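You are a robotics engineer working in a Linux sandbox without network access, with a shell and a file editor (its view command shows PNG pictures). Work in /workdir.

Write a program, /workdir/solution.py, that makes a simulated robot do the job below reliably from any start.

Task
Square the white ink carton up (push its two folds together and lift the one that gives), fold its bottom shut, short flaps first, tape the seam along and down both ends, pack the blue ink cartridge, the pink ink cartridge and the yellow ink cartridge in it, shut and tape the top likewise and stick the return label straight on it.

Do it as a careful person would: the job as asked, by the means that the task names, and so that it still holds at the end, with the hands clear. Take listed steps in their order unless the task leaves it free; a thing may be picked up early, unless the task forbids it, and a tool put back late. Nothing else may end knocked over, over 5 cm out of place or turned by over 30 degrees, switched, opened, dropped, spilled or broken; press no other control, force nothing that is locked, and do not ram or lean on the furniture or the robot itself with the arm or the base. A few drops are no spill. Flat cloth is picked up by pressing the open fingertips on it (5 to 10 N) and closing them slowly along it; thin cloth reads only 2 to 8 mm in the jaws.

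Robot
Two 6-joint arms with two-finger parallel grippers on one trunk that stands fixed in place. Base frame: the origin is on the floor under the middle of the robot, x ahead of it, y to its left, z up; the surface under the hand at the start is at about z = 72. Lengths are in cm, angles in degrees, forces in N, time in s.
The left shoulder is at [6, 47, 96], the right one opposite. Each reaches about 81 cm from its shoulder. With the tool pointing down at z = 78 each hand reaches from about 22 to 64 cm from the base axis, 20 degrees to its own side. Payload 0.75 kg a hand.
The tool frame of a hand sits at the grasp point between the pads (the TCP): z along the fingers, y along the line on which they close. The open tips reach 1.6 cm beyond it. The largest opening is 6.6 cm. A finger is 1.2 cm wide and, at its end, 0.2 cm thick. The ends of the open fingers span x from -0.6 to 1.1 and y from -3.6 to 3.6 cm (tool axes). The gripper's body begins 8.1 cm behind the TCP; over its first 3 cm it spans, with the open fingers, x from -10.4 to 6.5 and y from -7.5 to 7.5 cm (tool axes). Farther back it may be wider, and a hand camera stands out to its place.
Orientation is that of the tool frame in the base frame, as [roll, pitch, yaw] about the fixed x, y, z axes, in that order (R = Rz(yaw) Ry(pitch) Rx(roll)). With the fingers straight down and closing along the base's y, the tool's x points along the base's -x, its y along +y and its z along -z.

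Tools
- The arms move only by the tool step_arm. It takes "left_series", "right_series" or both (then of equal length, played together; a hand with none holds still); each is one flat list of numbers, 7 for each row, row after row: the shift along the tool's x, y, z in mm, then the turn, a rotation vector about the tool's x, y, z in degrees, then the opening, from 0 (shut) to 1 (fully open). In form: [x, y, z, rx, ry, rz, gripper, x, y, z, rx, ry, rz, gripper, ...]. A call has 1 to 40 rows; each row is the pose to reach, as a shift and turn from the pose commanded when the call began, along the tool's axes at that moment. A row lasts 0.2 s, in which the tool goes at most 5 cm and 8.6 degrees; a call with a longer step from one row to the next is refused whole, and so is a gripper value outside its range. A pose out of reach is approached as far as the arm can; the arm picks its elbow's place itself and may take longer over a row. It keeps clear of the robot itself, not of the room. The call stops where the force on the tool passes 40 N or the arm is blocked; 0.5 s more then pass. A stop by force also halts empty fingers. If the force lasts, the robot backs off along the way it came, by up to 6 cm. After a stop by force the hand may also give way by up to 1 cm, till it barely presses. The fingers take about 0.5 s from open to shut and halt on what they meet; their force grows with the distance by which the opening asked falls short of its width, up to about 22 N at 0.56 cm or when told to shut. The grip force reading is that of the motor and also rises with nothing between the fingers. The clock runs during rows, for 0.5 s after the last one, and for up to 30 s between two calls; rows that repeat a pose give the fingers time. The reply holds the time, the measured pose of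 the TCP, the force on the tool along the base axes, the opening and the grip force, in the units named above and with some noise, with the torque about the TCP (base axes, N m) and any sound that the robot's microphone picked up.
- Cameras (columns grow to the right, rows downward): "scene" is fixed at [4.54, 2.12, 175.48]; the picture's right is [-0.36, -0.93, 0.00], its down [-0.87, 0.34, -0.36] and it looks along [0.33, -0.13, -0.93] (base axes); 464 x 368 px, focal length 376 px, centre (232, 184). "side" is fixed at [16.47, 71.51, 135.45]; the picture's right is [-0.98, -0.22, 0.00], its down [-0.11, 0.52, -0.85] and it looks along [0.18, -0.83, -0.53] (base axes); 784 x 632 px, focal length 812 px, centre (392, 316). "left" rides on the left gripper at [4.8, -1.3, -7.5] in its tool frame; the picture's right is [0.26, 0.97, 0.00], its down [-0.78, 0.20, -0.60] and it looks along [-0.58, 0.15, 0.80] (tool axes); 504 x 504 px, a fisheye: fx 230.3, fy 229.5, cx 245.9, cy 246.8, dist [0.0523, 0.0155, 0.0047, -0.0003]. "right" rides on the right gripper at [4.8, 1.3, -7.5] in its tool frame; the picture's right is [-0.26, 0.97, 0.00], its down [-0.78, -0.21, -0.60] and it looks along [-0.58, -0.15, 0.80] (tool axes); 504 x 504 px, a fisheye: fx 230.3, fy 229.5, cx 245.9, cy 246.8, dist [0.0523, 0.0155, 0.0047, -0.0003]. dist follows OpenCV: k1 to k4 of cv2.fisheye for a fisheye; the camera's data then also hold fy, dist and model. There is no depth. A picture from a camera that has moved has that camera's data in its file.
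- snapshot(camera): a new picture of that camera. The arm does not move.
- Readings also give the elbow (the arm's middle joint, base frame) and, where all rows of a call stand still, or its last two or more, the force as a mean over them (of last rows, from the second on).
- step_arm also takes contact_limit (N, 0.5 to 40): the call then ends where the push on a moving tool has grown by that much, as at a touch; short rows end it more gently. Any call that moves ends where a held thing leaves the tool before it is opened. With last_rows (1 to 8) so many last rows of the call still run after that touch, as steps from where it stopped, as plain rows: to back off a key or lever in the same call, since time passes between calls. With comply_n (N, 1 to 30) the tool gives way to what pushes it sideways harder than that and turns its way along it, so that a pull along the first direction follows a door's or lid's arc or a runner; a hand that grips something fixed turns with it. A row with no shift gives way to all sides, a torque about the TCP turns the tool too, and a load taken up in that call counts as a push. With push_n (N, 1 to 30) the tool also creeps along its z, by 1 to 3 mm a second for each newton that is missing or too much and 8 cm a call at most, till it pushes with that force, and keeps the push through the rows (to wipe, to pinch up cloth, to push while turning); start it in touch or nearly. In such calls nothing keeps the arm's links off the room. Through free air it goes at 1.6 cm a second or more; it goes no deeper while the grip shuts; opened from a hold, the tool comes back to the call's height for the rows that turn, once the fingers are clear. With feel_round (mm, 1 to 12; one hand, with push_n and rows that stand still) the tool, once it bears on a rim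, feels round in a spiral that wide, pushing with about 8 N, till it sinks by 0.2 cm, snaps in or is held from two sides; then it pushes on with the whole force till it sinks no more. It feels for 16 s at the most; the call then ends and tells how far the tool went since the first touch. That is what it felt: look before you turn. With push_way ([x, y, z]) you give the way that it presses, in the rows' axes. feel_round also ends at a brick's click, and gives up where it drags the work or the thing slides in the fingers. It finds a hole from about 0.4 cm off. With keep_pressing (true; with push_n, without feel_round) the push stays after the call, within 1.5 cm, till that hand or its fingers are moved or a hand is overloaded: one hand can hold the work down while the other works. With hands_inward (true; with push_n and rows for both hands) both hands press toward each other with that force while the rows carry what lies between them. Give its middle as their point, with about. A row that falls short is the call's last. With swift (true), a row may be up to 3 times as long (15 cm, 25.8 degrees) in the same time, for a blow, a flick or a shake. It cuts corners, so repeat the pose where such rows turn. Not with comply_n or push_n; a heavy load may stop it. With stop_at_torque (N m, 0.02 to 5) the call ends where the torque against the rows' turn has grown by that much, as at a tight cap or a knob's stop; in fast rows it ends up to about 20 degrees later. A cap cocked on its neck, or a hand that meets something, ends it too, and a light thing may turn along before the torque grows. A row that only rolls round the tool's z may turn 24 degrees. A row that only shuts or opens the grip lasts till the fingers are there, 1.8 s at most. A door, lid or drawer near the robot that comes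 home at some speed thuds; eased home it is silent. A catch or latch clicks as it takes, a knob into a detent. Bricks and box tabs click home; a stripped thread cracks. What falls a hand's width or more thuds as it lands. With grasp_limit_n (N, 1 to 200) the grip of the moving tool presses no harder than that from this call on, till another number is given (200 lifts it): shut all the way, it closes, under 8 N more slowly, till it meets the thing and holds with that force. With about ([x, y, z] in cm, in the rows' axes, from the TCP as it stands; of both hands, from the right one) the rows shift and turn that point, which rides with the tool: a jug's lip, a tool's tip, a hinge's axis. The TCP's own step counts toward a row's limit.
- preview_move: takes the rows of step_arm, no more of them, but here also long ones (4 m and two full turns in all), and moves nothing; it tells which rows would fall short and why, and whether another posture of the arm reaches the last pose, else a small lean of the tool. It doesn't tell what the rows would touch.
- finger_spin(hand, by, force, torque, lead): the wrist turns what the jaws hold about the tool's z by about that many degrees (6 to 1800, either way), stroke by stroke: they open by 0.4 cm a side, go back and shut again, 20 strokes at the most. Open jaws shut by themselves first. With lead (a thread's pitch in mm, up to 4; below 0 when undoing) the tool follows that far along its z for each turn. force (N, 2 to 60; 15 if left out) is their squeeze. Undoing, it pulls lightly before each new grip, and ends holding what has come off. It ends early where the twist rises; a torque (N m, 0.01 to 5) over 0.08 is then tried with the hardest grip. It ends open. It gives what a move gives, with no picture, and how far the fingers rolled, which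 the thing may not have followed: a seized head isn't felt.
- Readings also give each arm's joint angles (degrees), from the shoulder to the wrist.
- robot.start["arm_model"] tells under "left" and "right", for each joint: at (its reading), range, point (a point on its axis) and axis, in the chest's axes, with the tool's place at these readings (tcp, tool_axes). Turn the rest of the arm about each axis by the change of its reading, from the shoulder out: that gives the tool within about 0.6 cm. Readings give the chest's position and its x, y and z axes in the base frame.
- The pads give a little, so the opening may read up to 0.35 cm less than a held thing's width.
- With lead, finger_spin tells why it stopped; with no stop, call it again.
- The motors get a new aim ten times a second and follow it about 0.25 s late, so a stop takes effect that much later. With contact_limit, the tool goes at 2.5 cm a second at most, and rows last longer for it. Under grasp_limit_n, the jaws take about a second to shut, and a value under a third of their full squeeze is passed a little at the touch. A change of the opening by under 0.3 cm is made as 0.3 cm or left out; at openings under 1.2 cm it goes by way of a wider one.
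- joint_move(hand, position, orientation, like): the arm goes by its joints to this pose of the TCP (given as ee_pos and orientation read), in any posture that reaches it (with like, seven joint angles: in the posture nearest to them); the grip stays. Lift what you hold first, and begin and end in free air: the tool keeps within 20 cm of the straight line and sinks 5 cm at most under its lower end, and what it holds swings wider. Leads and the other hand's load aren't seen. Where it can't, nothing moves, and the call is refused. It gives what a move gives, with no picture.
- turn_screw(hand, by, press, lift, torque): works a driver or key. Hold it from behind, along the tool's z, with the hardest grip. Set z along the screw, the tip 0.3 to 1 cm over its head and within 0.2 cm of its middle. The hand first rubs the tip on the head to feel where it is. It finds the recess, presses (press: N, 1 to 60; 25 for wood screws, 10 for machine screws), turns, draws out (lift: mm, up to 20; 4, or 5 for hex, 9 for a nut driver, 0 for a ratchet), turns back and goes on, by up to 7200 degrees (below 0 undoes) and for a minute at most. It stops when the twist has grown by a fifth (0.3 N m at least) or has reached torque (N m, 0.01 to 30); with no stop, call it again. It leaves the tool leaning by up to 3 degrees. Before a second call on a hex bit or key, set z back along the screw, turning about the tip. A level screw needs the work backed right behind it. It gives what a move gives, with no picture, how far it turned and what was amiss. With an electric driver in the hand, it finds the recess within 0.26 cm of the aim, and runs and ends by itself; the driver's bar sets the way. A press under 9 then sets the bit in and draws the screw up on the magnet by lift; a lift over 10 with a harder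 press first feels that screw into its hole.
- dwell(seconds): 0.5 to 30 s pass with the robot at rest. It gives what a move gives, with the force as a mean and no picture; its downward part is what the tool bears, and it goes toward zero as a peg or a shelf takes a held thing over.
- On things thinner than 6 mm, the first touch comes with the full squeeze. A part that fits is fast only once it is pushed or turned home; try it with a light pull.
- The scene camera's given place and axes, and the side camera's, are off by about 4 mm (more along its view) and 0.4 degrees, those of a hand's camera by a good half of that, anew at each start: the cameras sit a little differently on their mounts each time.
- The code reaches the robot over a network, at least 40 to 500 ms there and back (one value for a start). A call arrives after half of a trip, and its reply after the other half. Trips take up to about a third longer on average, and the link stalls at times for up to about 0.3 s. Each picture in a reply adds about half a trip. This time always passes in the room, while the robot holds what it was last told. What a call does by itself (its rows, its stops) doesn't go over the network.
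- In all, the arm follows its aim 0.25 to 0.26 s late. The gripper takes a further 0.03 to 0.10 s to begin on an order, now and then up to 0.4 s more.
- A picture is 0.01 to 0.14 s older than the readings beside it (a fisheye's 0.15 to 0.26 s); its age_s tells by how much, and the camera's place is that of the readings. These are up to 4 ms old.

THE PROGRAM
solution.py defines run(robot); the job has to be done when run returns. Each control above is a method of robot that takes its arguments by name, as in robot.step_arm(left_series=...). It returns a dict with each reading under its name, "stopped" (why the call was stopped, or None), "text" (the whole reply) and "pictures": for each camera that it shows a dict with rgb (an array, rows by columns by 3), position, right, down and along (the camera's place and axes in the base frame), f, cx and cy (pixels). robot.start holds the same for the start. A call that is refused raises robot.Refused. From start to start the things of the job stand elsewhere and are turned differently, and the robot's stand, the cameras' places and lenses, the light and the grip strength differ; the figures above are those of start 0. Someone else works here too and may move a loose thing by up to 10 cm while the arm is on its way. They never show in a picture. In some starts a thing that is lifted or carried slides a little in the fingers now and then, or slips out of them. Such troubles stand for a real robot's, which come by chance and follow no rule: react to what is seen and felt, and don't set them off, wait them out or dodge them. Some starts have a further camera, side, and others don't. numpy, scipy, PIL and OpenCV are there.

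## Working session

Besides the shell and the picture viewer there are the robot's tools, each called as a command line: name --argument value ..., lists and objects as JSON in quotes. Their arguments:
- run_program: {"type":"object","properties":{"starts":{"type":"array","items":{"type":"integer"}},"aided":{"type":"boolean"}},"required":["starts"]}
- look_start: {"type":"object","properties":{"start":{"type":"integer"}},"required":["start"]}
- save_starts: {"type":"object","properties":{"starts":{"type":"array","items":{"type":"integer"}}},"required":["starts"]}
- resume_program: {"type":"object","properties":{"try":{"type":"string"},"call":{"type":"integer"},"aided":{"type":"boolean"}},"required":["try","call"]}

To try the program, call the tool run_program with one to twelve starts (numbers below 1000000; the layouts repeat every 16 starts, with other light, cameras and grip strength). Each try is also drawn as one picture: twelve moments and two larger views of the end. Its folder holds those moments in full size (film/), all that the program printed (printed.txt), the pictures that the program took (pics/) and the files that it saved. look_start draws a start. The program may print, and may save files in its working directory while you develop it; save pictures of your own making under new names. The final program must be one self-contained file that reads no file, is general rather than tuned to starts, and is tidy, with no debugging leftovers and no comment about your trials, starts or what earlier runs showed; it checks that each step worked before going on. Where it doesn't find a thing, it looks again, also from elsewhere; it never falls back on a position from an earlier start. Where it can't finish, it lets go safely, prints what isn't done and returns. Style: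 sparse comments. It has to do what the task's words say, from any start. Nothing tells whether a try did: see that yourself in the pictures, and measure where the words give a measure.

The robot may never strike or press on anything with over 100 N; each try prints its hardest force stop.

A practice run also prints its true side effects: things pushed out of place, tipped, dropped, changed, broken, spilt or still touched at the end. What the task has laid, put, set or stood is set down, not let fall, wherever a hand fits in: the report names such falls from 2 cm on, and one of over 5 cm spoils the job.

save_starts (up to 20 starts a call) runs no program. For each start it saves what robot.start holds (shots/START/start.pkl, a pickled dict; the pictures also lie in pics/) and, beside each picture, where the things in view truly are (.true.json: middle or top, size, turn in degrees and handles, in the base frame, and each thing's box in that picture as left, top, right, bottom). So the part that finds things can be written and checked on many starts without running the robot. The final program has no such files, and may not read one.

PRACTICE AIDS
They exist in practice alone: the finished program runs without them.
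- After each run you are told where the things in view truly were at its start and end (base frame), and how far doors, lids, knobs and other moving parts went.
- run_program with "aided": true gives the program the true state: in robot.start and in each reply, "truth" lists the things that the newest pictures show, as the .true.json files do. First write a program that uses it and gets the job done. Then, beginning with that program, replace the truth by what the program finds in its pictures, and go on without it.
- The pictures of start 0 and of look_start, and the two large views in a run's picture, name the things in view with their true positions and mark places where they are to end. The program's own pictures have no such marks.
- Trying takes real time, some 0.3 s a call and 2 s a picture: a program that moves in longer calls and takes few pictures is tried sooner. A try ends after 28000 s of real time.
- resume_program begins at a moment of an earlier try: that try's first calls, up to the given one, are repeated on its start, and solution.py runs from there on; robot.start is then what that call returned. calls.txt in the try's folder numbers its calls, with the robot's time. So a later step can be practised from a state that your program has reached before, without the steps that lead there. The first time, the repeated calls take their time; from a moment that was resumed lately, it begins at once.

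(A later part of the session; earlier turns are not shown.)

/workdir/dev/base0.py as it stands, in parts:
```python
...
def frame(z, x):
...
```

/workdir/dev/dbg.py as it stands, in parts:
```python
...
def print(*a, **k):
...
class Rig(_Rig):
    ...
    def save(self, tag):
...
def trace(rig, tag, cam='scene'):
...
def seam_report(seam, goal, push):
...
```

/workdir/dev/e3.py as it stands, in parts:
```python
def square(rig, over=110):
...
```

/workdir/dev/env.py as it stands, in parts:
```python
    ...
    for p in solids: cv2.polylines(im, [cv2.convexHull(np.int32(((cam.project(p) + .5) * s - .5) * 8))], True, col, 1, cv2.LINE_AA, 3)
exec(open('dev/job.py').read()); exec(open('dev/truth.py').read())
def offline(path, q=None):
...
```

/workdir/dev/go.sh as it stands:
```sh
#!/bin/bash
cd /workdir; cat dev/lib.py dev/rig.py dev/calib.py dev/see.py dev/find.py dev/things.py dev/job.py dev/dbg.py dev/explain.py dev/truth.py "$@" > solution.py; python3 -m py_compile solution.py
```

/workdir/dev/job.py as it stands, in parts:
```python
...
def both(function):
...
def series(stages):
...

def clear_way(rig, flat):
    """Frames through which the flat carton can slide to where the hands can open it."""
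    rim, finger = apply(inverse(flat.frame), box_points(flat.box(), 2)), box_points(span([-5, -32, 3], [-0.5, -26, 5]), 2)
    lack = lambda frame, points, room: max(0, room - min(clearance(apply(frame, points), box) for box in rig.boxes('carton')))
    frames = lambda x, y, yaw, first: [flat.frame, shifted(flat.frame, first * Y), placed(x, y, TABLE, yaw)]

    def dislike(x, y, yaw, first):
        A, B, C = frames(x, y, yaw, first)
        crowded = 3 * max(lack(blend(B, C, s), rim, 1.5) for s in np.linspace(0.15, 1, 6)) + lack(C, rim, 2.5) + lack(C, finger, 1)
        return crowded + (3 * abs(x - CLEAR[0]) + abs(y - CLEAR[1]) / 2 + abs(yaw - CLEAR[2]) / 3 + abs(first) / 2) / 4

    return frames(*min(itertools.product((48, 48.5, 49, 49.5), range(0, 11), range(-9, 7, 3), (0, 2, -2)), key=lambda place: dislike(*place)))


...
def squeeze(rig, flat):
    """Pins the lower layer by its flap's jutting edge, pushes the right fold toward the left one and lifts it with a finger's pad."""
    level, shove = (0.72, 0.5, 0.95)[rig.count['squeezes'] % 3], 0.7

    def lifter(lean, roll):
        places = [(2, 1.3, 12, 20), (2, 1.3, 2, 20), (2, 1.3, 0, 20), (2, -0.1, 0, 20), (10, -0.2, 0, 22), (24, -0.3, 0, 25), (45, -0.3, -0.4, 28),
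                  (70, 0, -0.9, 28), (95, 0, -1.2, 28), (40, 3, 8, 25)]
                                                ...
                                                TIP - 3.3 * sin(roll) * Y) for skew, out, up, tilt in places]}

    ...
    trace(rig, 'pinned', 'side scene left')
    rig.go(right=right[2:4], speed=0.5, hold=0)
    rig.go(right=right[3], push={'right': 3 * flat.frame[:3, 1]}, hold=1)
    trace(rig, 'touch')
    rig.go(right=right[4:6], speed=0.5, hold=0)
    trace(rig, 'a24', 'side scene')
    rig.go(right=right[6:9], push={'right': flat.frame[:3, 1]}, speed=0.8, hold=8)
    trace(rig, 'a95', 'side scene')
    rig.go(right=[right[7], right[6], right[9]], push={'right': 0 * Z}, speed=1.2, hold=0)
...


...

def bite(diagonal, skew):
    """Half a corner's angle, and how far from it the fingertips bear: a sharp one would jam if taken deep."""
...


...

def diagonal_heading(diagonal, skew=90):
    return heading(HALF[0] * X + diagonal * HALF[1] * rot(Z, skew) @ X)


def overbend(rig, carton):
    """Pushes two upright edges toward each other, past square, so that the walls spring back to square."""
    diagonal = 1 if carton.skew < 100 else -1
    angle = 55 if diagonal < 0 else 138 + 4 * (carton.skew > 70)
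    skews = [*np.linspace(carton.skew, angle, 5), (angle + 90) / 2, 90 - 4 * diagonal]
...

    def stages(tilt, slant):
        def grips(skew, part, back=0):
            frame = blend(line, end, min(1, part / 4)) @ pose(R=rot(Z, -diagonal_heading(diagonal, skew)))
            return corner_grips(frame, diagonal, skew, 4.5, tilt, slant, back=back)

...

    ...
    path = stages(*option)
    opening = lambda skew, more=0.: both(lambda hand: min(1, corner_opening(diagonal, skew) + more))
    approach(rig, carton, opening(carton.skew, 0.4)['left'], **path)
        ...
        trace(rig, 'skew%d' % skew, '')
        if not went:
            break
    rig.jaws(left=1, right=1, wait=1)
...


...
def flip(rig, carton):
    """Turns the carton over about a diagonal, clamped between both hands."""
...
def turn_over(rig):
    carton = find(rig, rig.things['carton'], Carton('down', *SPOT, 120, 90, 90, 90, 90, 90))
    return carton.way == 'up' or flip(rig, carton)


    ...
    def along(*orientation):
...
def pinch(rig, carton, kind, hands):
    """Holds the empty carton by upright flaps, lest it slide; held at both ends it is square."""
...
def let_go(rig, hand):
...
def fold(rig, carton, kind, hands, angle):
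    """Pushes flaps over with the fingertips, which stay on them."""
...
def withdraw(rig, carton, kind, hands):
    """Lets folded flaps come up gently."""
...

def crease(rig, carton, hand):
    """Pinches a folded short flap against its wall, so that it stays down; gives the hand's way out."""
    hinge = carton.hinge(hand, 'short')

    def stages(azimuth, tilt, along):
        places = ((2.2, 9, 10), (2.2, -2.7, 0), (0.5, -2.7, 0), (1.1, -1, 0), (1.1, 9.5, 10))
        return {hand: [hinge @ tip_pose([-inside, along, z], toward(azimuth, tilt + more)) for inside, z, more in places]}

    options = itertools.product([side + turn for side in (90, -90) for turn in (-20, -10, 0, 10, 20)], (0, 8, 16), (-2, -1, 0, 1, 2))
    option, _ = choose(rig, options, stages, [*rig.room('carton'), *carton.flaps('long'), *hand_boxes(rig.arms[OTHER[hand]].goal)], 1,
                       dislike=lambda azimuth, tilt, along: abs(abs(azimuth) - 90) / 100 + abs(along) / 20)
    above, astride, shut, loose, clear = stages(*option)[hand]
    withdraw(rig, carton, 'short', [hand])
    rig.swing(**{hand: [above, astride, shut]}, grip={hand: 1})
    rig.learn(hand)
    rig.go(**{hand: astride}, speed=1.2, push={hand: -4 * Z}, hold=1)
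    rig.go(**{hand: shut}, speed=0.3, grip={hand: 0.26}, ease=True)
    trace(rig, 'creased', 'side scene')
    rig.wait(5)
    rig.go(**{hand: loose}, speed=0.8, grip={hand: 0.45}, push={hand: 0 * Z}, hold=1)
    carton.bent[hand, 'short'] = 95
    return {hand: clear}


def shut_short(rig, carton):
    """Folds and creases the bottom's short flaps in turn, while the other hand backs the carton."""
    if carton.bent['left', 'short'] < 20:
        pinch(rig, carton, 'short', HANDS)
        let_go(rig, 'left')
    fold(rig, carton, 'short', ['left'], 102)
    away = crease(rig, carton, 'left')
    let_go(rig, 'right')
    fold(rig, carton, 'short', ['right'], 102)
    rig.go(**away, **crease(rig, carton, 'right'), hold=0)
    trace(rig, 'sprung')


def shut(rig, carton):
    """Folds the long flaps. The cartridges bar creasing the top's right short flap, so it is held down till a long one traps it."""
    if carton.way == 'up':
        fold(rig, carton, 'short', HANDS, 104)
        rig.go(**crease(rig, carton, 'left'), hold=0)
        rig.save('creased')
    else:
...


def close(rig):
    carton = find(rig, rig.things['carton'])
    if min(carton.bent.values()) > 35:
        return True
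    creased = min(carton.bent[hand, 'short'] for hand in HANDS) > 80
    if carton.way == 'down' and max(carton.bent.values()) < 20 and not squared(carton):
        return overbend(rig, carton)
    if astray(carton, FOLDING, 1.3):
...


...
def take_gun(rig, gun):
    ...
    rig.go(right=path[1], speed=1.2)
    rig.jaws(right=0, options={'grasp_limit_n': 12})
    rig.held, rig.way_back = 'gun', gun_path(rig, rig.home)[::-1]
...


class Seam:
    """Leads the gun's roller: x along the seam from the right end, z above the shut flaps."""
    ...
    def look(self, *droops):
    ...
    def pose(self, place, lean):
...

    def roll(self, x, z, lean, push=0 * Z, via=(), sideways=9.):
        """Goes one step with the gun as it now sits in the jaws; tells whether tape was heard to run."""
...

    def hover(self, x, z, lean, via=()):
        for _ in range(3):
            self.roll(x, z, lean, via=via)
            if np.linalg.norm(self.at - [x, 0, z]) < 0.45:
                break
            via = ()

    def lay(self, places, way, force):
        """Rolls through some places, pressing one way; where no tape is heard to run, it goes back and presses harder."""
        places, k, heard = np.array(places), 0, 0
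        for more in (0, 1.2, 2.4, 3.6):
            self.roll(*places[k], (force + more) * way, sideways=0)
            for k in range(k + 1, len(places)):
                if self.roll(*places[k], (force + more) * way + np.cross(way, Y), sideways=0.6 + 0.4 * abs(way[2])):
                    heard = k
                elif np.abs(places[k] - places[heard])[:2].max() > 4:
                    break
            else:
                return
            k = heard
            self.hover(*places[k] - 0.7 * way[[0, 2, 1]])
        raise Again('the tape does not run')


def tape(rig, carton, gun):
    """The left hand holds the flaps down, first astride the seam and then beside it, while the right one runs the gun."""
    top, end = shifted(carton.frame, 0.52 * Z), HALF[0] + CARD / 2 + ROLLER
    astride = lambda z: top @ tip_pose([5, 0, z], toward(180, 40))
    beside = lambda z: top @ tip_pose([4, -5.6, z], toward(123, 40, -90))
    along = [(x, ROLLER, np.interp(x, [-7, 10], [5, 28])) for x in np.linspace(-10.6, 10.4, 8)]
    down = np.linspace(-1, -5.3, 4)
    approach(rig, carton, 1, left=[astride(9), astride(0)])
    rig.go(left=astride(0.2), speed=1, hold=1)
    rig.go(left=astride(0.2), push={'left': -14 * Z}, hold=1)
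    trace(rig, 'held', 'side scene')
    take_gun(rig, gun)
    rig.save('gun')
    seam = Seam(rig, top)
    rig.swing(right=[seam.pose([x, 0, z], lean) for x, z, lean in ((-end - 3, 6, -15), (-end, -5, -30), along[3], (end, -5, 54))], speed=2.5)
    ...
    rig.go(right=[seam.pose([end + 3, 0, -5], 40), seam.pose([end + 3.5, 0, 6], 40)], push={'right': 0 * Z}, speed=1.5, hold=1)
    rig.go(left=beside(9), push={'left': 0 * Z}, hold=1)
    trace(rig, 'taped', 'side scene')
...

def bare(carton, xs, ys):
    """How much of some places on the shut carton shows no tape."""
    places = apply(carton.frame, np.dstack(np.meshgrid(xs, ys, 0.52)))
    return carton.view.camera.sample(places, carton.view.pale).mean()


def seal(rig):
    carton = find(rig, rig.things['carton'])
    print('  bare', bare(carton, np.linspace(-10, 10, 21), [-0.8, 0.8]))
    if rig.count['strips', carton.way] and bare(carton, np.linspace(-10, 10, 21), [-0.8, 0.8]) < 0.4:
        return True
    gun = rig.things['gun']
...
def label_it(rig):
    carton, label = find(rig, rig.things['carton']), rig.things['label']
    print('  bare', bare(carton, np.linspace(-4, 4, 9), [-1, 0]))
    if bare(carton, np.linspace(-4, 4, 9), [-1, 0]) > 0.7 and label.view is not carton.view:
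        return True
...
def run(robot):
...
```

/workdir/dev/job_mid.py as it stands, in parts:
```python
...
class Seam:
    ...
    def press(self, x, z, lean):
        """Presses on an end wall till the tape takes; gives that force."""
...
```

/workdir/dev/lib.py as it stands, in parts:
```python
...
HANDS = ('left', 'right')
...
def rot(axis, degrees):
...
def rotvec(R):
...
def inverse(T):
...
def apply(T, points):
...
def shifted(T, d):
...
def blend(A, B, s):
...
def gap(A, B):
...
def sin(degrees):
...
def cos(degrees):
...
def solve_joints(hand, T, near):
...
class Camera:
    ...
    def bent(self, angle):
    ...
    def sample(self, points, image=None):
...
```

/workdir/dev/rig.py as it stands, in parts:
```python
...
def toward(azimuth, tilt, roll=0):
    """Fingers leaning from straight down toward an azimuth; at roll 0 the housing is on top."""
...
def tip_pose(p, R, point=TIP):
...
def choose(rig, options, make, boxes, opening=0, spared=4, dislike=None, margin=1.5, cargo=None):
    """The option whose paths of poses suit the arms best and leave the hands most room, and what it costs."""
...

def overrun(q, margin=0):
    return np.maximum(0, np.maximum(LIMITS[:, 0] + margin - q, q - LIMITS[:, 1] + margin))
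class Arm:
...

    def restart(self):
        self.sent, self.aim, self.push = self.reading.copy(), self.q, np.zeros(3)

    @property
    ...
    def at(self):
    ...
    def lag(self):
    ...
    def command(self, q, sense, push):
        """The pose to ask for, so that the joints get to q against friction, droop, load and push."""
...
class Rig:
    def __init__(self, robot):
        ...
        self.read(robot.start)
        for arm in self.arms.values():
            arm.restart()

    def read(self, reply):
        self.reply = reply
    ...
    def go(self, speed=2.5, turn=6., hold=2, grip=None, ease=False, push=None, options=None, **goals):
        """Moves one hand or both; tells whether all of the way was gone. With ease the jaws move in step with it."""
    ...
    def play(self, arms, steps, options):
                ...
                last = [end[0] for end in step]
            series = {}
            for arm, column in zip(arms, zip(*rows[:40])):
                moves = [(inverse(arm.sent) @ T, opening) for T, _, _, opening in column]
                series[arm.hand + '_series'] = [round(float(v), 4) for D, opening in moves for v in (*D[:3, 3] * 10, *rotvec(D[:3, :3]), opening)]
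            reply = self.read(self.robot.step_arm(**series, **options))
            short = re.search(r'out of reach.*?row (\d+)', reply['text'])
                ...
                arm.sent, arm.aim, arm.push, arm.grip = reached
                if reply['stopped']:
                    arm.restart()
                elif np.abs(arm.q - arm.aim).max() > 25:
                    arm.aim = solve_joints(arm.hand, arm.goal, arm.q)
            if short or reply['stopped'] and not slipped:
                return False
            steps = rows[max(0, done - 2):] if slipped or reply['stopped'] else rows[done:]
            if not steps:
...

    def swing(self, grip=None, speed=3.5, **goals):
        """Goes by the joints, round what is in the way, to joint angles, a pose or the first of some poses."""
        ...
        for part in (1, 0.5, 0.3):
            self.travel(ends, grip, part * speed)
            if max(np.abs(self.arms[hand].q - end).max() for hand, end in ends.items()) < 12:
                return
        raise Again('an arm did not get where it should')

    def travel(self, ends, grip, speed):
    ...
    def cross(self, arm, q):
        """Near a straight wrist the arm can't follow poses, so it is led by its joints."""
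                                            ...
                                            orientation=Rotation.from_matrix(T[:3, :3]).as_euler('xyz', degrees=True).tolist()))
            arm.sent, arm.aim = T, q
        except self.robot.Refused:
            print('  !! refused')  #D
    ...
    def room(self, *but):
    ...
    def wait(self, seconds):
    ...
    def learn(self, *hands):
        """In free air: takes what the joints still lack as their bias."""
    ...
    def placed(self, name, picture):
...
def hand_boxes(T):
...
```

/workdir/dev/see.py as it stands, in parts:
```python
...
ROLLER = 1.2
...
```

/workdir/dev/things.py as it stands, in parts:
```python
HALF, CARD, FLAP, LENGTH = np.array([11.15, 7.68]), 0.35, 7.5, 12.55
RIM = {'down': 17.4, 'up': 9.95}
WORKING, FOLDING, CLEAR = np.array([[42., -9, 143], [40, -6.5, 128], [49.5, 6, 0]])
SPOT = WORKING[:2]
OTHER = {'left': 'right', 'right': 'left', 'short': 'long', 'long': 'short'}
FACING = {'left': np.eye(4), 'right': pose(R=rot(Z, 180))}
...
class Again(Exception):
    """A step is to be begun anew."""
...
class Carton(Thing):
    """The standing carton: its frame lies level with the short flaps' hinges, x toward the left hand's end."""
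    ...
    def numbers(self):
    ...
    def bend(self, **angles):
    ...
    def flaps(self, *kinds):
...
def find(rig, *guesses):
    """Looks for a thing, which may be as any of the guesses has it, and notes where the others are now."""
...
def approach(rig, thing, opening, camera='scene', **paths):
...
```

```bash
cd /workdir; cp dev/job.py dev/job_084.py; cp dev/rig.py dev/rig_084.py; grep -hE 'folded|pressed' runs/082_start{0,1,3,7,9,12}/out.txt | cut -c1-118 | awk 'NR%1==0' | grep -E 'pressed|folded' | sed -E 's/ F [-0-9,]+//g' | head -32
python3 - <<'EOF'
import re
def sub(path, old, new, count=1):
    s = open(path).read()
    assert old in s, (path, old)
    open(path, 'w').write(s.replace(old, new, count))
R, J, T = 'dev/rig.py', 'dev/job.py', 'dev/things.py'
sub(R, """    def restart(self):
        self.sent, self.aim, self.push = self.reading.copy(), self.q, np.zeros(3)
""", """    def restart(self, push=0 * Z):
        \"\"\"Guesses the commanded pose, after the robot has changed it by itself.\"\"\"
        self.sent, self.aim, self.push, self.adrift = self.command(self.q, 0, push), self.q, push, True
""")
sub(R, """        for arm in self.arms.values():
            arm.restart()

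    def read(self, reply):""", """        for arm in self.arms.values():
            arm.sent, arm.aim, arm.adrift = arm.reading, arm.q, False

    def read(self, reply):""")
sub(R, """            series = {}
            for arm, column in zip(arms, zip(*rows[:40])):
                moves = [(inverse(arm.sent) @ T, opening) for T, _, _, opening in column]
                series[arm.hand + '_series'] = [round(float(v), 4) for D, opening in moves for v in (*D[:3, 3] * 10, *rotvec(D[:3, :3]), opening)]
            reply""", """            series = {arm.hand + '_series': flatten((inverse(arm.sent) @ T, opening) for T, _, _, opening in column)
                      for arm, column in zip(arms, zip(*rows[:40]))}
            reply""")
sub(R, """                if reply['stopped']:
                    arm.restart()
                elif np.abs(arm.q - arm.aim).max() > 25:
                    arm.aim = solve_joints(arm.hand, arm.goal, arm.q)
""", """                if np.abs(arm.q - arm.aim).max() > 25:
                    arm.aim = solve_joints(arm.hand, arm.goal, arm.q)
            for arm in self.arms.values() if reply['stopped'] else ():
                arm.restart()
""")
sub(R, """    def swing(self, grip=None""", """    def press(self, arm, goal, way, force, still):
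        \"\"\"Moves a hand by what it lacks to a pose, and some rows longer, while the robot keeps up a push one way.\"\"\"
        move = inverse(arm.at) @ goal
        count = 1 + int(gap(arm.at, goal)[0] / 0.6)
        rows = flatten((blend(np.eye(4), move, min(1, (k + 1) / count)), arm.grip) for k in range(count + still))
        self.read(self.robot.step_arm(**{arm.hand + '_series': rows}, push_n=force, push_way=(way @ arm.at[:3, :3]).tolist()))
        arm.restart((force + 2) * way)

    def swing(self, grip=None""")
sub(R, """            self.travel(ends, grip, part * speed)
""", """            self.travel(ends, grip, part * speed)
            for arm in map(self.arms.get, ends):
                if arm.adrift:
                    self.cross(arm, arm.aim)
""")
sub(R, """        \"\"\"Near a straight wrist the arm can't follow poses, so it is led by its joints.\"\"\"""", """        \"\"\"Leads an arm by its joints: that works near a straight wrist too, and leaves no doubt about the commanded pose.\"\"\"""")
sub(R, "            arm.sent, arm.aim = T, q\n", "            arm.sent, arm.aim, arm.adrift = T, q, False\n")
sub(R, "def overrun(q", """def flatten(rows):
    return [round(float(v), 4) for move, opening in rows for v in (*move[:3, 3] * 10, *rotvec(move[:3, :3]), opening)]


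def overrun(q""")
sub(T, "WORKING, FOLDING, CLEAR = np.array([[42., -9, 143], [40, -6.5, 128], [49.5, 6, 0]])\nSPOT = WORKING[:2]",
       "WORKING, FOLDING, CLEAR = np.array([[39.5, -10.5, 139], [40, -6.5, 128], [49.5, 6, 0]])\nSPOT = np.array([42., -9])")

# squeeze: feel for the fold
sub(J, """    rig.go(right=right[2:4], speed=0.5, hold=0)
    rig.go(right=right[3], push={'right': 3 * flat.frame[:3, 1]}, hold=1)
    trace(rig, 'touch')
    rig.go(right=right[4:6], speed=0.5, hold=0)
    trace(rig, 'a24', 'side scene')
    rig.go(right=right[6:9], push={'right': flat.frame[:3, 1]}, speed=0.8, hold=8)
""", """    rig.go(right=[right[2], blend(right[2], right[3], 0.7)], speed=0.5, hold=1)
    rig.press(rig.right, rig.right.at, inward, 1.5, 7)
    right = [shifted(T, np.clip(inward @ (rig.right.at - right[3])[:3, 3], -0.5, 1.2) * inward) for T in right]
    trace(rig, 'touch')
    rig.go(right=right[4:6], speed=0.5, hold=0)
    trace(rig, 'a24', 'side scene')
    rig.go(right=right[6:9], push={'right': inward}, speed=0.8, hold=8)
""")
sub(J, "    level, shove = (0.72, 0.5, 0.95)[rig.count['squeezes'] % 3], 0.7\n", "    level, shove, inward = (0.72, 0.5, 0.95)[rig.count['squeezes'] % 3], 0.7, flat.frame[:3, 1]\n")

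# overbend
s = open(J).read()
a, b = s.index('def bite('), s.index('def diagonal_heading(')
s = s[:a] + '''def half_corner(diagonal, skew):
    return (skew if diagonal > 0 else 180 - skew) / 2


def corner_opening(diagonal, skew, reach=3.3):
    return reach * sin(half_corner(diagonal, skew)) / 3.3


def corner_grips(frame, diagonal, skew, depth, tilt, slant=0, roll=0, back=0., reach=3.3):
    """Both hands with their open jaws astride opposite upright edges, so far below the frame; the tips bear within reach of them."""
    half = half_corner(diagonal, skew)
    edge = placed(*HALF[0] * X + diagonal * HALF[1] * rot(Z, skew) @ X - depth * Z, diagonal * half)
    point = [CARD / 2 / sin(half) - reach * cos(half) * cos(slant), reach * sin(half)**2 / cos(half) * sin(slant), 0]
    grip = edge @ tip_pose(point + (back + 0.55 * cos(tilt)) * rot(Z, slant) @ X, toward(180 + slant, tilt, roll))
    return both(lambda hand: frame @ FACING[hand] @ grip)


''' + s[b:]
open(J, 'w').write(s)
sub(J, '''    """Pushes two upright edges toward each other, past square, so that the walls spring back to square."""
    diagonal = 1 if carton.skew < 100 else -1
''', '''    """Pushes two upright edges toward each other, past square, so that the walls spring back to square. A sharp edge jams if taken deep."""
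    diagonal = 1 if carton.skew < 100 else -1
    reach = lambda skew: np.interp(half_corner(diagonal, skew), [27, 47, 62], [1.4, 1.9, 3.3])
''')
sub(J, "corner_grips(frame, diagonal, skew, 4.5, tilt, slant, back=back)", "corner_grips(frame, diagonal, skew, 4.5, tilt, slant, back=back, reach=reach(skew))")
sub(J, "min(1, corner_opening(diagonal, skew) + more)", "min(1, corner_opening(diagonal, skew, reach(skew)) + more)")
sub(J, "        if not went:\n", "        if not went or lagging(rig, HANDS, 3.5):\n")
sub(J, "def clear_way(", '''def lagging(rig, hands, limit):
    return any(np.linalg.norm(rig.arms[hand].lag) > limit for hand in hands)


def clear_way(''')

# turn over
sub(J, """    carton = find(rig, rig.things['carton'], Carton('down', *SPOT, 120, 90, 90, 90, 90, 90))
    return carton.way == 'up' or flip(rig, carton)
""", """    carton = find(rig, rig.things['carton'])
    unturned = Carton('down', *carton.numbers[:4], 90, 90, 90, 90)
    if carton.way == 'up' and taped(unturned, carton.view):
        carton = find(rig, unturned)
    return carton.way == 'up' or flip(rig, carton)
""")
sub(J, '''def bare(carton, xs, ys):
    """How much of some places on the shut carton shows no tape."""
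    places = apply(carton.frame, np.dstack(np.meshgrid(xs, ys, 0.52)))
    return carton.view.camera.sample(places, carton.view.pale).mean()
''', '''def bare(carton, view, length, ys):
    """How much of a stretch of the shut carton's seam shows no tape."""
    places = apply(carton.frame, np.dstack(np.meshgrid(np.arange(-length, length + 1), ys, 0.52)))
    return view.camera.sample(places, view.pale).mean()


def taped(carton, view):
    return bare(carton, view, 10, [-0.8, 0.8]) < 0.2
''')
sub(J, """    print('  bare', bare(carton, np.linspace(-10, 10, 21), [-0.8, 0.8]))
    if rig.count['strips', carton.way] and bare(carton, np.linspace(-10, 10, 21), [-0.8, 0.8]) < 0.4:
""", """    print('  bare', bare(carton, carton.view, 10, [-0.8, 0.8]))  #D
    if rig.count['strips', carton.way] and taped(carton, carton.view):
""")
sub(J, """    print('  bare', bare(carton, np.linspace(-4, 4, 9), [-1, 0]))
    if bare(carton, np.linspace(-4, 4, 9), [-1, 0]) > 0.7""", """    print('  bare', bare(carton, carton.view, 4, [-1, 0]))  #D
    if bare(carton, carton.view, 4, [-1, 0]) > 0.7""")

# crease
s = open(J).read()
a, b = s.index('def crease('), s.index('def shut(')
s = s[:a] + '''def crease(rig, carton, hand):
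    """Pinches a folded short flap against its wall, so that it stays down; gives the hand's way out, and to the wall's outside."""
    hinge = carton.hinge(hand, 'short')

    def stages(azimuth, tilt, along):
        places = ((1.7, 9, 10), (1.7, -2.7, 0), (0.5, -2.7, 0), (2.2, -0.6, 0), (2.2, 2.5, 0), (1.5, 9.5, 10), (-1.3, 2.5, 0), (-1.3, -2, 0))
        return {hand: [hinge @ tip_pose([-inside, along, z], toward(azimuth, tilt + more)) for inside, z, more in places]}

    options = itertools.product([side + turn for side in (90, -90) for turn in (-20, -10, 0, 10, 20)], (0, 8, 16), (-2, -1, 0, 1, 2))
    option, _ = choose(rig, options, stages, [*rig.room('carton'), *carton.flaps('long'), *hand_boxes(rig.arms[OTHER[hand]].goal)], 1,
                       dislike=lambda azimuth, tilt, along: abs(abs(azimuth) - 90) / 100 + abs(along) / 20)
    above, astride, shut, loose, free, clear, *behind = stages(*option)[hand]
    withdraw(rig, carton, 'short', [hand])
    rig.swing(**{hand: [above, astride, shut]}, grip={hand: 1})
    rig.learn(hand)
    rig.go(**{hand: astride}, speed=1.2, push={hand: -4 * Z}, hold=1)
    trace(rig, 'astride', '')
    if lagging(rig, [hand], 1.9):
        raise Again('a finger has met the rim')
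    rig.go(**{hand: shut}, speed=0.3, grip={hand: 0.26}, ease=True)
    trace(rig, 'creased', 'side scene')
    rig.wait(5)
    rig.go(**{hand: loose}, speed=0.5, grip={hand: 1}, ease=True, push={hand: 0 * Z}, hold=1)
    carton.bent[hand, 'short'] = 95
    return [free, clear], [free, *behind]


def shut_short(rig, carton):
    """Folds and creases the bottom's short flaps in turn, while the other hand backs the carton."""
    pinch(rig, carton, 'short' if carton.bent['right', 'short'] < 20 else 'long', HANDS if carton.bent['left', 'short'] < 20 else ['right'])
    if not rig.left.grip and carton.bent['left', 'short'] < 20:
        let_go(rig, 'left')
    fold(rig, carton, 'short', ['left'], 102)
    away, behind = crease(rig, carton, 'left')
    rig.go(left=behind[0], hold=0)
    rig.go(left=behind[1], grip={'left': 0}, hold=1)
    rig.go(left=behind[2], speed=1.2, hold=0)
    trace(rig, 'backed', 'scene')
    let_go(rig, 'right')
    fold(rig, carton, 'short', ['right'], 102)
    rig.go(right=crease(rig, carton, 'right')[0], left=[behind[1], away[1]], hold=0)
    trace(rig, 'sprung')


''' + s[b:]
open(J, 'w').write(s)
sub(J, "        rig.go(**crease(rig, carton, 'left'), hold=0)\n", "        rig.go(left=crease(rig, carton, 'left')[0], hold=0)\n")

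# tape
s = open(J).read()
a, b = s.index("    def roll(self, x, z"), s.index("def tape(")
s = s[:a] + '''    def hover(self, x, z, lean, via=()):
        for _ in range(3):
            lead = self.lag.clip(-1, 1)
            way = [self.pose(lead + [x, 0, z], lean) for x, z, lean in (*via, (x, z, lean))]
            self.rig.go(right=way, push={'right': 0 * Z}, speed=0.8, hold=2)
            self.look(self.droop)
            seam_report(self, (x, z, lean), 0 * Z)
            if np.linalg.norm((self.at - [x, 0, z]) * [1, 1, 0.7]) < 0.5:
                break
            via = ()

    def roll(self, x, z, lean, way, force, still=1):
        """Goes one step, pressing one way, with the gun as it now sits in the jaws; tells whether tape was heard to run."""
        goal = np.where(way, self.at, [x, self.at[1] - np.clip(self.at[1], -0.8, 0.8), z])
        self.rig.press(self.rig.right, self.pose(goal, lean), self.frame[:3, :3] @ way, force, still)
        self.look(self.droop)
        seam_report(self, (x, z, lean), force * way)
        return self.rig.heard('rip') > 0

    def lay(self, places, way, force):
        """Rolls through some places; where no tape is heard to run, it goes back and presses harder."""
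        places, heard = np.array(places), 0
        for more in (0, 0.7, 1.5, 2.5):
            self.roll(*self.at[::2], places[heard, 2], way, force + more, still=6)
            for k in range(heard + 1, len(places)):
                if self.roll(*places[k], way, force + more):
                    heard = k
                if self.rig.heard('snap'):
                    raise Again('the tape has torn')
                if np.abs(places[k] - places[heard])[:2].max() > 3.2:
                    break
            else:
                return
            self.hover(*places[heard] - 0.7 * way[[0, 2, 1]])
        raise Again('the tape does not run')


''' + s[b:]
a, b = s.index("    along = [(x, ROLLER"), s.index("    rig.go(left=beside(9)")
s = s[:a] + '''    along = [(x, ROLLER, np.interp(x, [-7, 10], [5, 28])) for x in np.linspace(-9.9, 10, 8)]
    near, far = [(-end, z, -28) for z in (-5.7, -3.8, -1.9)], [(end, z, 61) for z in (-2, -3.7, -5.4)]
    approach(rig, carton, 1, left=[astride(9), astride(0)])
    rig.go(left=astride(0.2), speed=1, hold=1)
    rig.go(left=astride(0.2), push={'left': -14 * Z}, hold=1)
    trace(rig, 'held', 'side scene')
    take_gun(rig, gun)
    rig.save('gun')
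    seam = Seam(rig, top)
    rig.swing(right=[seam.pose([x, 0, z], lean) for x, z, lean in ((-end - 2.5, 5, -15), near[0], along[3], far[-1])], speed=2.5)
    rig.learn('right')
    rig.heard('snap')
    seam.look(seam.droop)
    seam.hover(-end - 0.7, *near[0][1:])
    seam.lay(near, X, 2.8)
    seam.frame = top @ pose(np.clip(seam.at[0] + end, -0.8, 0.8) * X)
    trace(rig, 'leg', 'side scene')
    seam.hover(along[0][0], 2.1, 5, via=[(-end - 0.7, -1, -28), (-end - 0.4, 2.2, -15)])
    seam.lay(along[:3], -Z, 4)
    carton.bend(short=90, long=90)
    rig.go(left=astride(4), push={'left': 0 * Z}, hold=0)
    rig.go(left=[beside(3), beside(0.2)], grip={'left': 0}, ease=True, speed=1.5, hold=1)
    rig.go(left=beside(0.2), push={'left': -14 * Z}, hold=1)
    rig.save('beside')
    seam.lay(along[2:], -Z, 4)
    seam.hover(end + 0.7, *far[0][1:], via=[(10.4, 2.2, 34), (end + 0.7, 1.2, 61)])
    seam.lay(far, -X, 2.8)
    trace(rig, 'leg', 'side scene')
    for lean in (50, 42, 34, 26):
        seam.roll(*seam.at[::2], lean, -X, 2)
        if rig.heard('snap'):
            break
    rig.go(right=[seam.pose([end + 3, 0, -4.5], 44), seam.pose([end + 3.5, 0, 6], 40)], push={'right': 0 * Z}, speed=1.5, hold=1)
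''' + s[b:]
open(J, 'w').write(s)
sub(J, "options={'grasp_limit_n': 12}", "options={'grasp_limit_n': 16}")
EOF
sed -n '/^def shut_short/,/^def close/p' dev/job.py | head -50
```

```text
122folded l 37.5,-2.8,89.5 lag -0.2,0.1,-0.8 | r 48.3,-16.8,94.4 lag -0.2,0.5,-0.5 |  C=[35.5, -12.5
137folded l 33.1,-0.9,87.8 lag 0.3,-0.1,0.6 | r 45.0,-12.0,89.3 lag -0.0,-0.5,-0.5 |  C=[35.3, -12
160folded l 42.7,-6.0,90.8 lag 0.1,0.1,-0.9 | r 35.4,-12.1,94.3 lag -0.2,-0.1,0.0 |  C=[35.3, -12.1, 
163pressed l 42.6,-6.0,90.4 lag 0.1,0.0,-0.4 | r 35.4,-12.1,94.3 lag -0.2,-0.1,0.0 |  C=[35.3, -12.1
169folded l 42.9,-5.6,90.0 lag -0.2,-0.4,-0.0 | r 39.7,-7.9,91.3 lag -0.2,-0.7,-1.7 |  C=[37.3, -1
121folded l 37.3,-3.1,89.3 lag 0.1,0.2,-0.6 | r 48.1,-16.7,93.9 lag -0.2,0.1,-0.0 |  C=[34.9, -12.5,
137folded l 33.6,-1.5,89.9 lag -0.1,0.4,-1.5 | r 44.7,-12.8,89.3 lag 0.2,0.1,-0.6 |  C=[35.0, -11.
159folded l 43.4,-7.0,90.9 lag -0.1,0.3,-0.9 | r 35.8,-13.1,94.3 lag 0.1,0.1,0.0 |  C=[35.0, -12.6
162pressed l 43.4,-6.8,90.6 lag -0.1,0.1,-0.6 | r 35.8,-13.1,94.3 lag 0.1,0.1,0.0 |  C=[35.0, -12.6
168folded l 43.7,-6.5,90.1 lag -0.4,-0.2,-0.2 | r 40.3,-8.8,91.6 lag -0.2,-0.6,-1.9 |  C=[37.2, -
151folded l 36.7,-2.7,89.0 lag 0.1,0.2,-0.3 | r 47.6,-16.2,93.8 lag -0.0,0.2,0.1 |  C=[34.9, -11.7,
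167folded l 32.8,-0.8,89.1 lag 0.0,0.0,-0.7 | r 44.5,-11.9,89.1 lag 0.1,-0.2,-0.4 |  C=[35.0, -11.7, 
199folded l 42.3,-4.8,91.3 lag -0.6,-0.2,-1.3 | r 34.0,-11.4,94.2 lag 0.1,0.4,0.1 |  C=[33.5, -10.6
202pressed l 41.9,-4.8,90.4 lag -0.2,-0.1,-0.4 | r 34.0,-11.4,94.2 lag 0.1,0.4,0.1 |  C=[33.5, -10.
208folded l 42.0,-4.8,89.9 lag -0.3,-0.2,0.1 | r 38.7,-7.0,91.4 lag -0.2,-0.5,-1.7 |  C=[35.8, -8
205folded l 36.4,-2.8,89.6 lag -0.1,0.2,-0.9 | r 47.3,-16.5,93.8 lag -0.2,0.4,0.1 |  C=[34.7, -12.5, 
220folded l 32.3,-0.7,88.2 lag 0.1,-0.1,0.2 | r 44.1,-12.2,89.4 lag -0.0,-0.1,-0.7 |  C=[34.2, -11
243folded l 41.7,-5.8,90.7 lag -0.5,-0.2,-0.8 | r 34.0,-12.4,94.4 lag -0.1,-0.1,-0.1 |  C=[33.9, -12.
246pressed l 41.6,-5.7,90.2 lag -0.4,-0.3,-0.2 | r 34.0,-12.4,94.4 lag -0.1,-0.1,-0.1 |  C=[34.0, -1
252folded l 41.5,-5.7,90.2 lag -0.4,-0.3,-0.2 | r 38.1,-8.7,90.6 lag -0.0,-0.1,-0.9 |  C=[33.9, -12
121folded l 36.8,-2.7,89.4 lag -0.1,0.1,-0.7 | r 47.7,-16.6,94.0 lag -0.2,0.3,-0.1 |  C=[35.4, -12.5,
138folded l 32.5,-1.1,89.0 lag 0.2,0.2,-0.6 | r 44.6,-12.2,89.0 lag -0.1,-0.1,-0.3 |  C=[35.1, -12.2,
162folded l 42.7,-6.0,91.2 lag -0.7,-0.2,-1.2 | r 34.5,-12.4,94.4 lag 0.0,-0.1,-0.1 |  C=[34.8, -12.
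165pressed l 42.1,-6.2,90.3 lag -0.1,0.0,-0.4 | r 34.5,-12.4,94.4 lag 0.0,-0.1,-0.1 |  C=[34.8, -1
171folded l 42.0,-6.2,89.9 lag 0.1,-0.0,0.1 | r 39.1,-8.4,91.5 lag -0.3,-0.5,-1.8 |  C=[36.8, -10.9,
121folded l 36.8,-2.9,89.6 lag -0.1,0.3,-0.9 | r 47.7,-16.6,93.8 lag -0.3,0.3,0.1 |  C=[34.7, -12.4, 
137folded l 32.7,-1.4,89.5 lag -0.0,0.5,-1.1 | r 44.3,-12.3,89.6 lag 0.1,-0.1,-0.9 |  C=[34.3, -12.
159folded l 43.0,-6.3,91.1 lag -0.6,-0.0,-1.2 | r 35.0,-12.9,94.3 lag 0.1,0.0,0.0 |  C=[34.2, -12.6,
162pressed l 42.9,-6.1,90.2 lag -0.4,-0.2,-0.3 | r 35.0,-12.9,94.3 lag 0.1,0.0,0.0 |  C=[34.2, -12
168folded l 43.1,-6.0,90.2 lag -0.6,-0.4,-0.3 | r 39.7,-9.1,90.4 lag -0.4,-0.0,-0.8 |  C=[34.4, -12.
def shut_short(rig, carton):
    """Folds and creases the bottom's short flaps in turn, while the other hand backs the carton."""
    pinch(rig, carton, 'short' if carton.bent['right', 'short'] < 20 else 'long', HANDS if carton.bent['left', 'short'] < 20 else ['right'])
    if not rig.left.grip and carton.bent['left', 'short'] < 20:
        let_go(rig, 'left')
    fold(rig, carton, 'short', ['left'], 102)
    away, behind = crease(rig, carton, 'left')
    rig.go(left=behind[0], hold=0)
    rig.go(left=behind[1], grip={'left': 0}, hold=1)
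    rig.go(left=behind[2], speed=1.2, hold=0)
    trace(rig, 'backed', 'scene')
    let_go(rig, 'right')
    fold(rig, carton, 'short', ['right'], 102)
    rig.go(right=crease(rig, carton, 'right')[0], left=[behind[1], away[1]], hold=0)
    trace(rig, 'sprung')


def shut(rig, carton):
    """Folds the long flaps. The cartridges bar creasing the top's right short flap, so it is held down till a long one traps it."""
    if carton.way == 'up':
        fold(rig, carton, 'short', HANDS, 104)
        rig.go(left=crease(rig, carton, 'left')[0], hold=0)
        rig.save('creased')
    else:
        pinch(rig, carton, 'long', ['right'])
    fold(rig, carton, 'long', ['left'], 92)
    rig.go(left=rig.left.goal, push={'left': -15 * Z}, hold=1)
    trace(rig, 'pressed')
    if carton.way == 'down':
        rig.jaws(right=0.5, wait=2)
    rig.go(right=shifted(rig.right.goal, (99 - rig.right.tip[2]).clip(0, 10) * Z), hold=0)
    fold(rig, carton, 'long', ['right'], 95)
    rig.wait(6)
    withdraw(rig, carton, 'long', HANDS)
    carton.bend(short=88, long=52)
    trace(rig, 'shut', 'side scene')


def close(rig):
```

```bash
cd /workdir; wc -l dev/*.py | tail -80 | grep -v ' dev/e[0-9]' | head -40; cat dev/go.sh; cat dev/e55.py
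```

```text
    87 dev/env.py
    16 dev/explain.py
   123 dev/find.py
    88 dev/find0.py
     7 dev/ik.py
   790 dev/job.py
   644 dev/job_073.py
   700 dev/job_077.py
   741 dev/job_078.py
   745 dev/job_081.py
   769 dev/job_084.py
   611 dev/job_mid.py
   372 dev/job_old.py
   170 dev/lib.py
    21 dev/ov.py
   376 dev/rig.py
   159 dev/rig0.py
   292 dev/rig1.py
   336 dev/rig_073.py
   362 dev/rig_084.py
    83 dev/see.py
    15 dev/sheet.py
   256 dev/things.py
    30 dev/truth.py
    19 dev/view.py
  9718 total
#!/bin/bash
cd /workdir; cat dev/lib.py dev/rig.py dev/calib.py dev/see.py dev/find.py dev/things.py dev/job.py dev/dbg.py dev/explain.py dev/truth.py "$@" > solution.py; python3 -m py_compile solution.py
def run(robot):
    for k, n in ((1, 9), (2, 6), (3, 4), (4, 3), (5, 10), (6, 4), (7, 4), (8, 3)):
        STEPS[k] = (*STEPS[k][:2], n)
    rig = Rig(robot)
    rig.has_side = 'side' in robot.start['pictures']
    for k, (name, step, rounds) in enumerate(STEPS):
        print('####', k, name)
        try: persist(rig, step, rounds)
        except Failed as why: return print('FAILED', why)
        if k in (3, 7): peek(rig)
        rig.save('after %d' % k)
```

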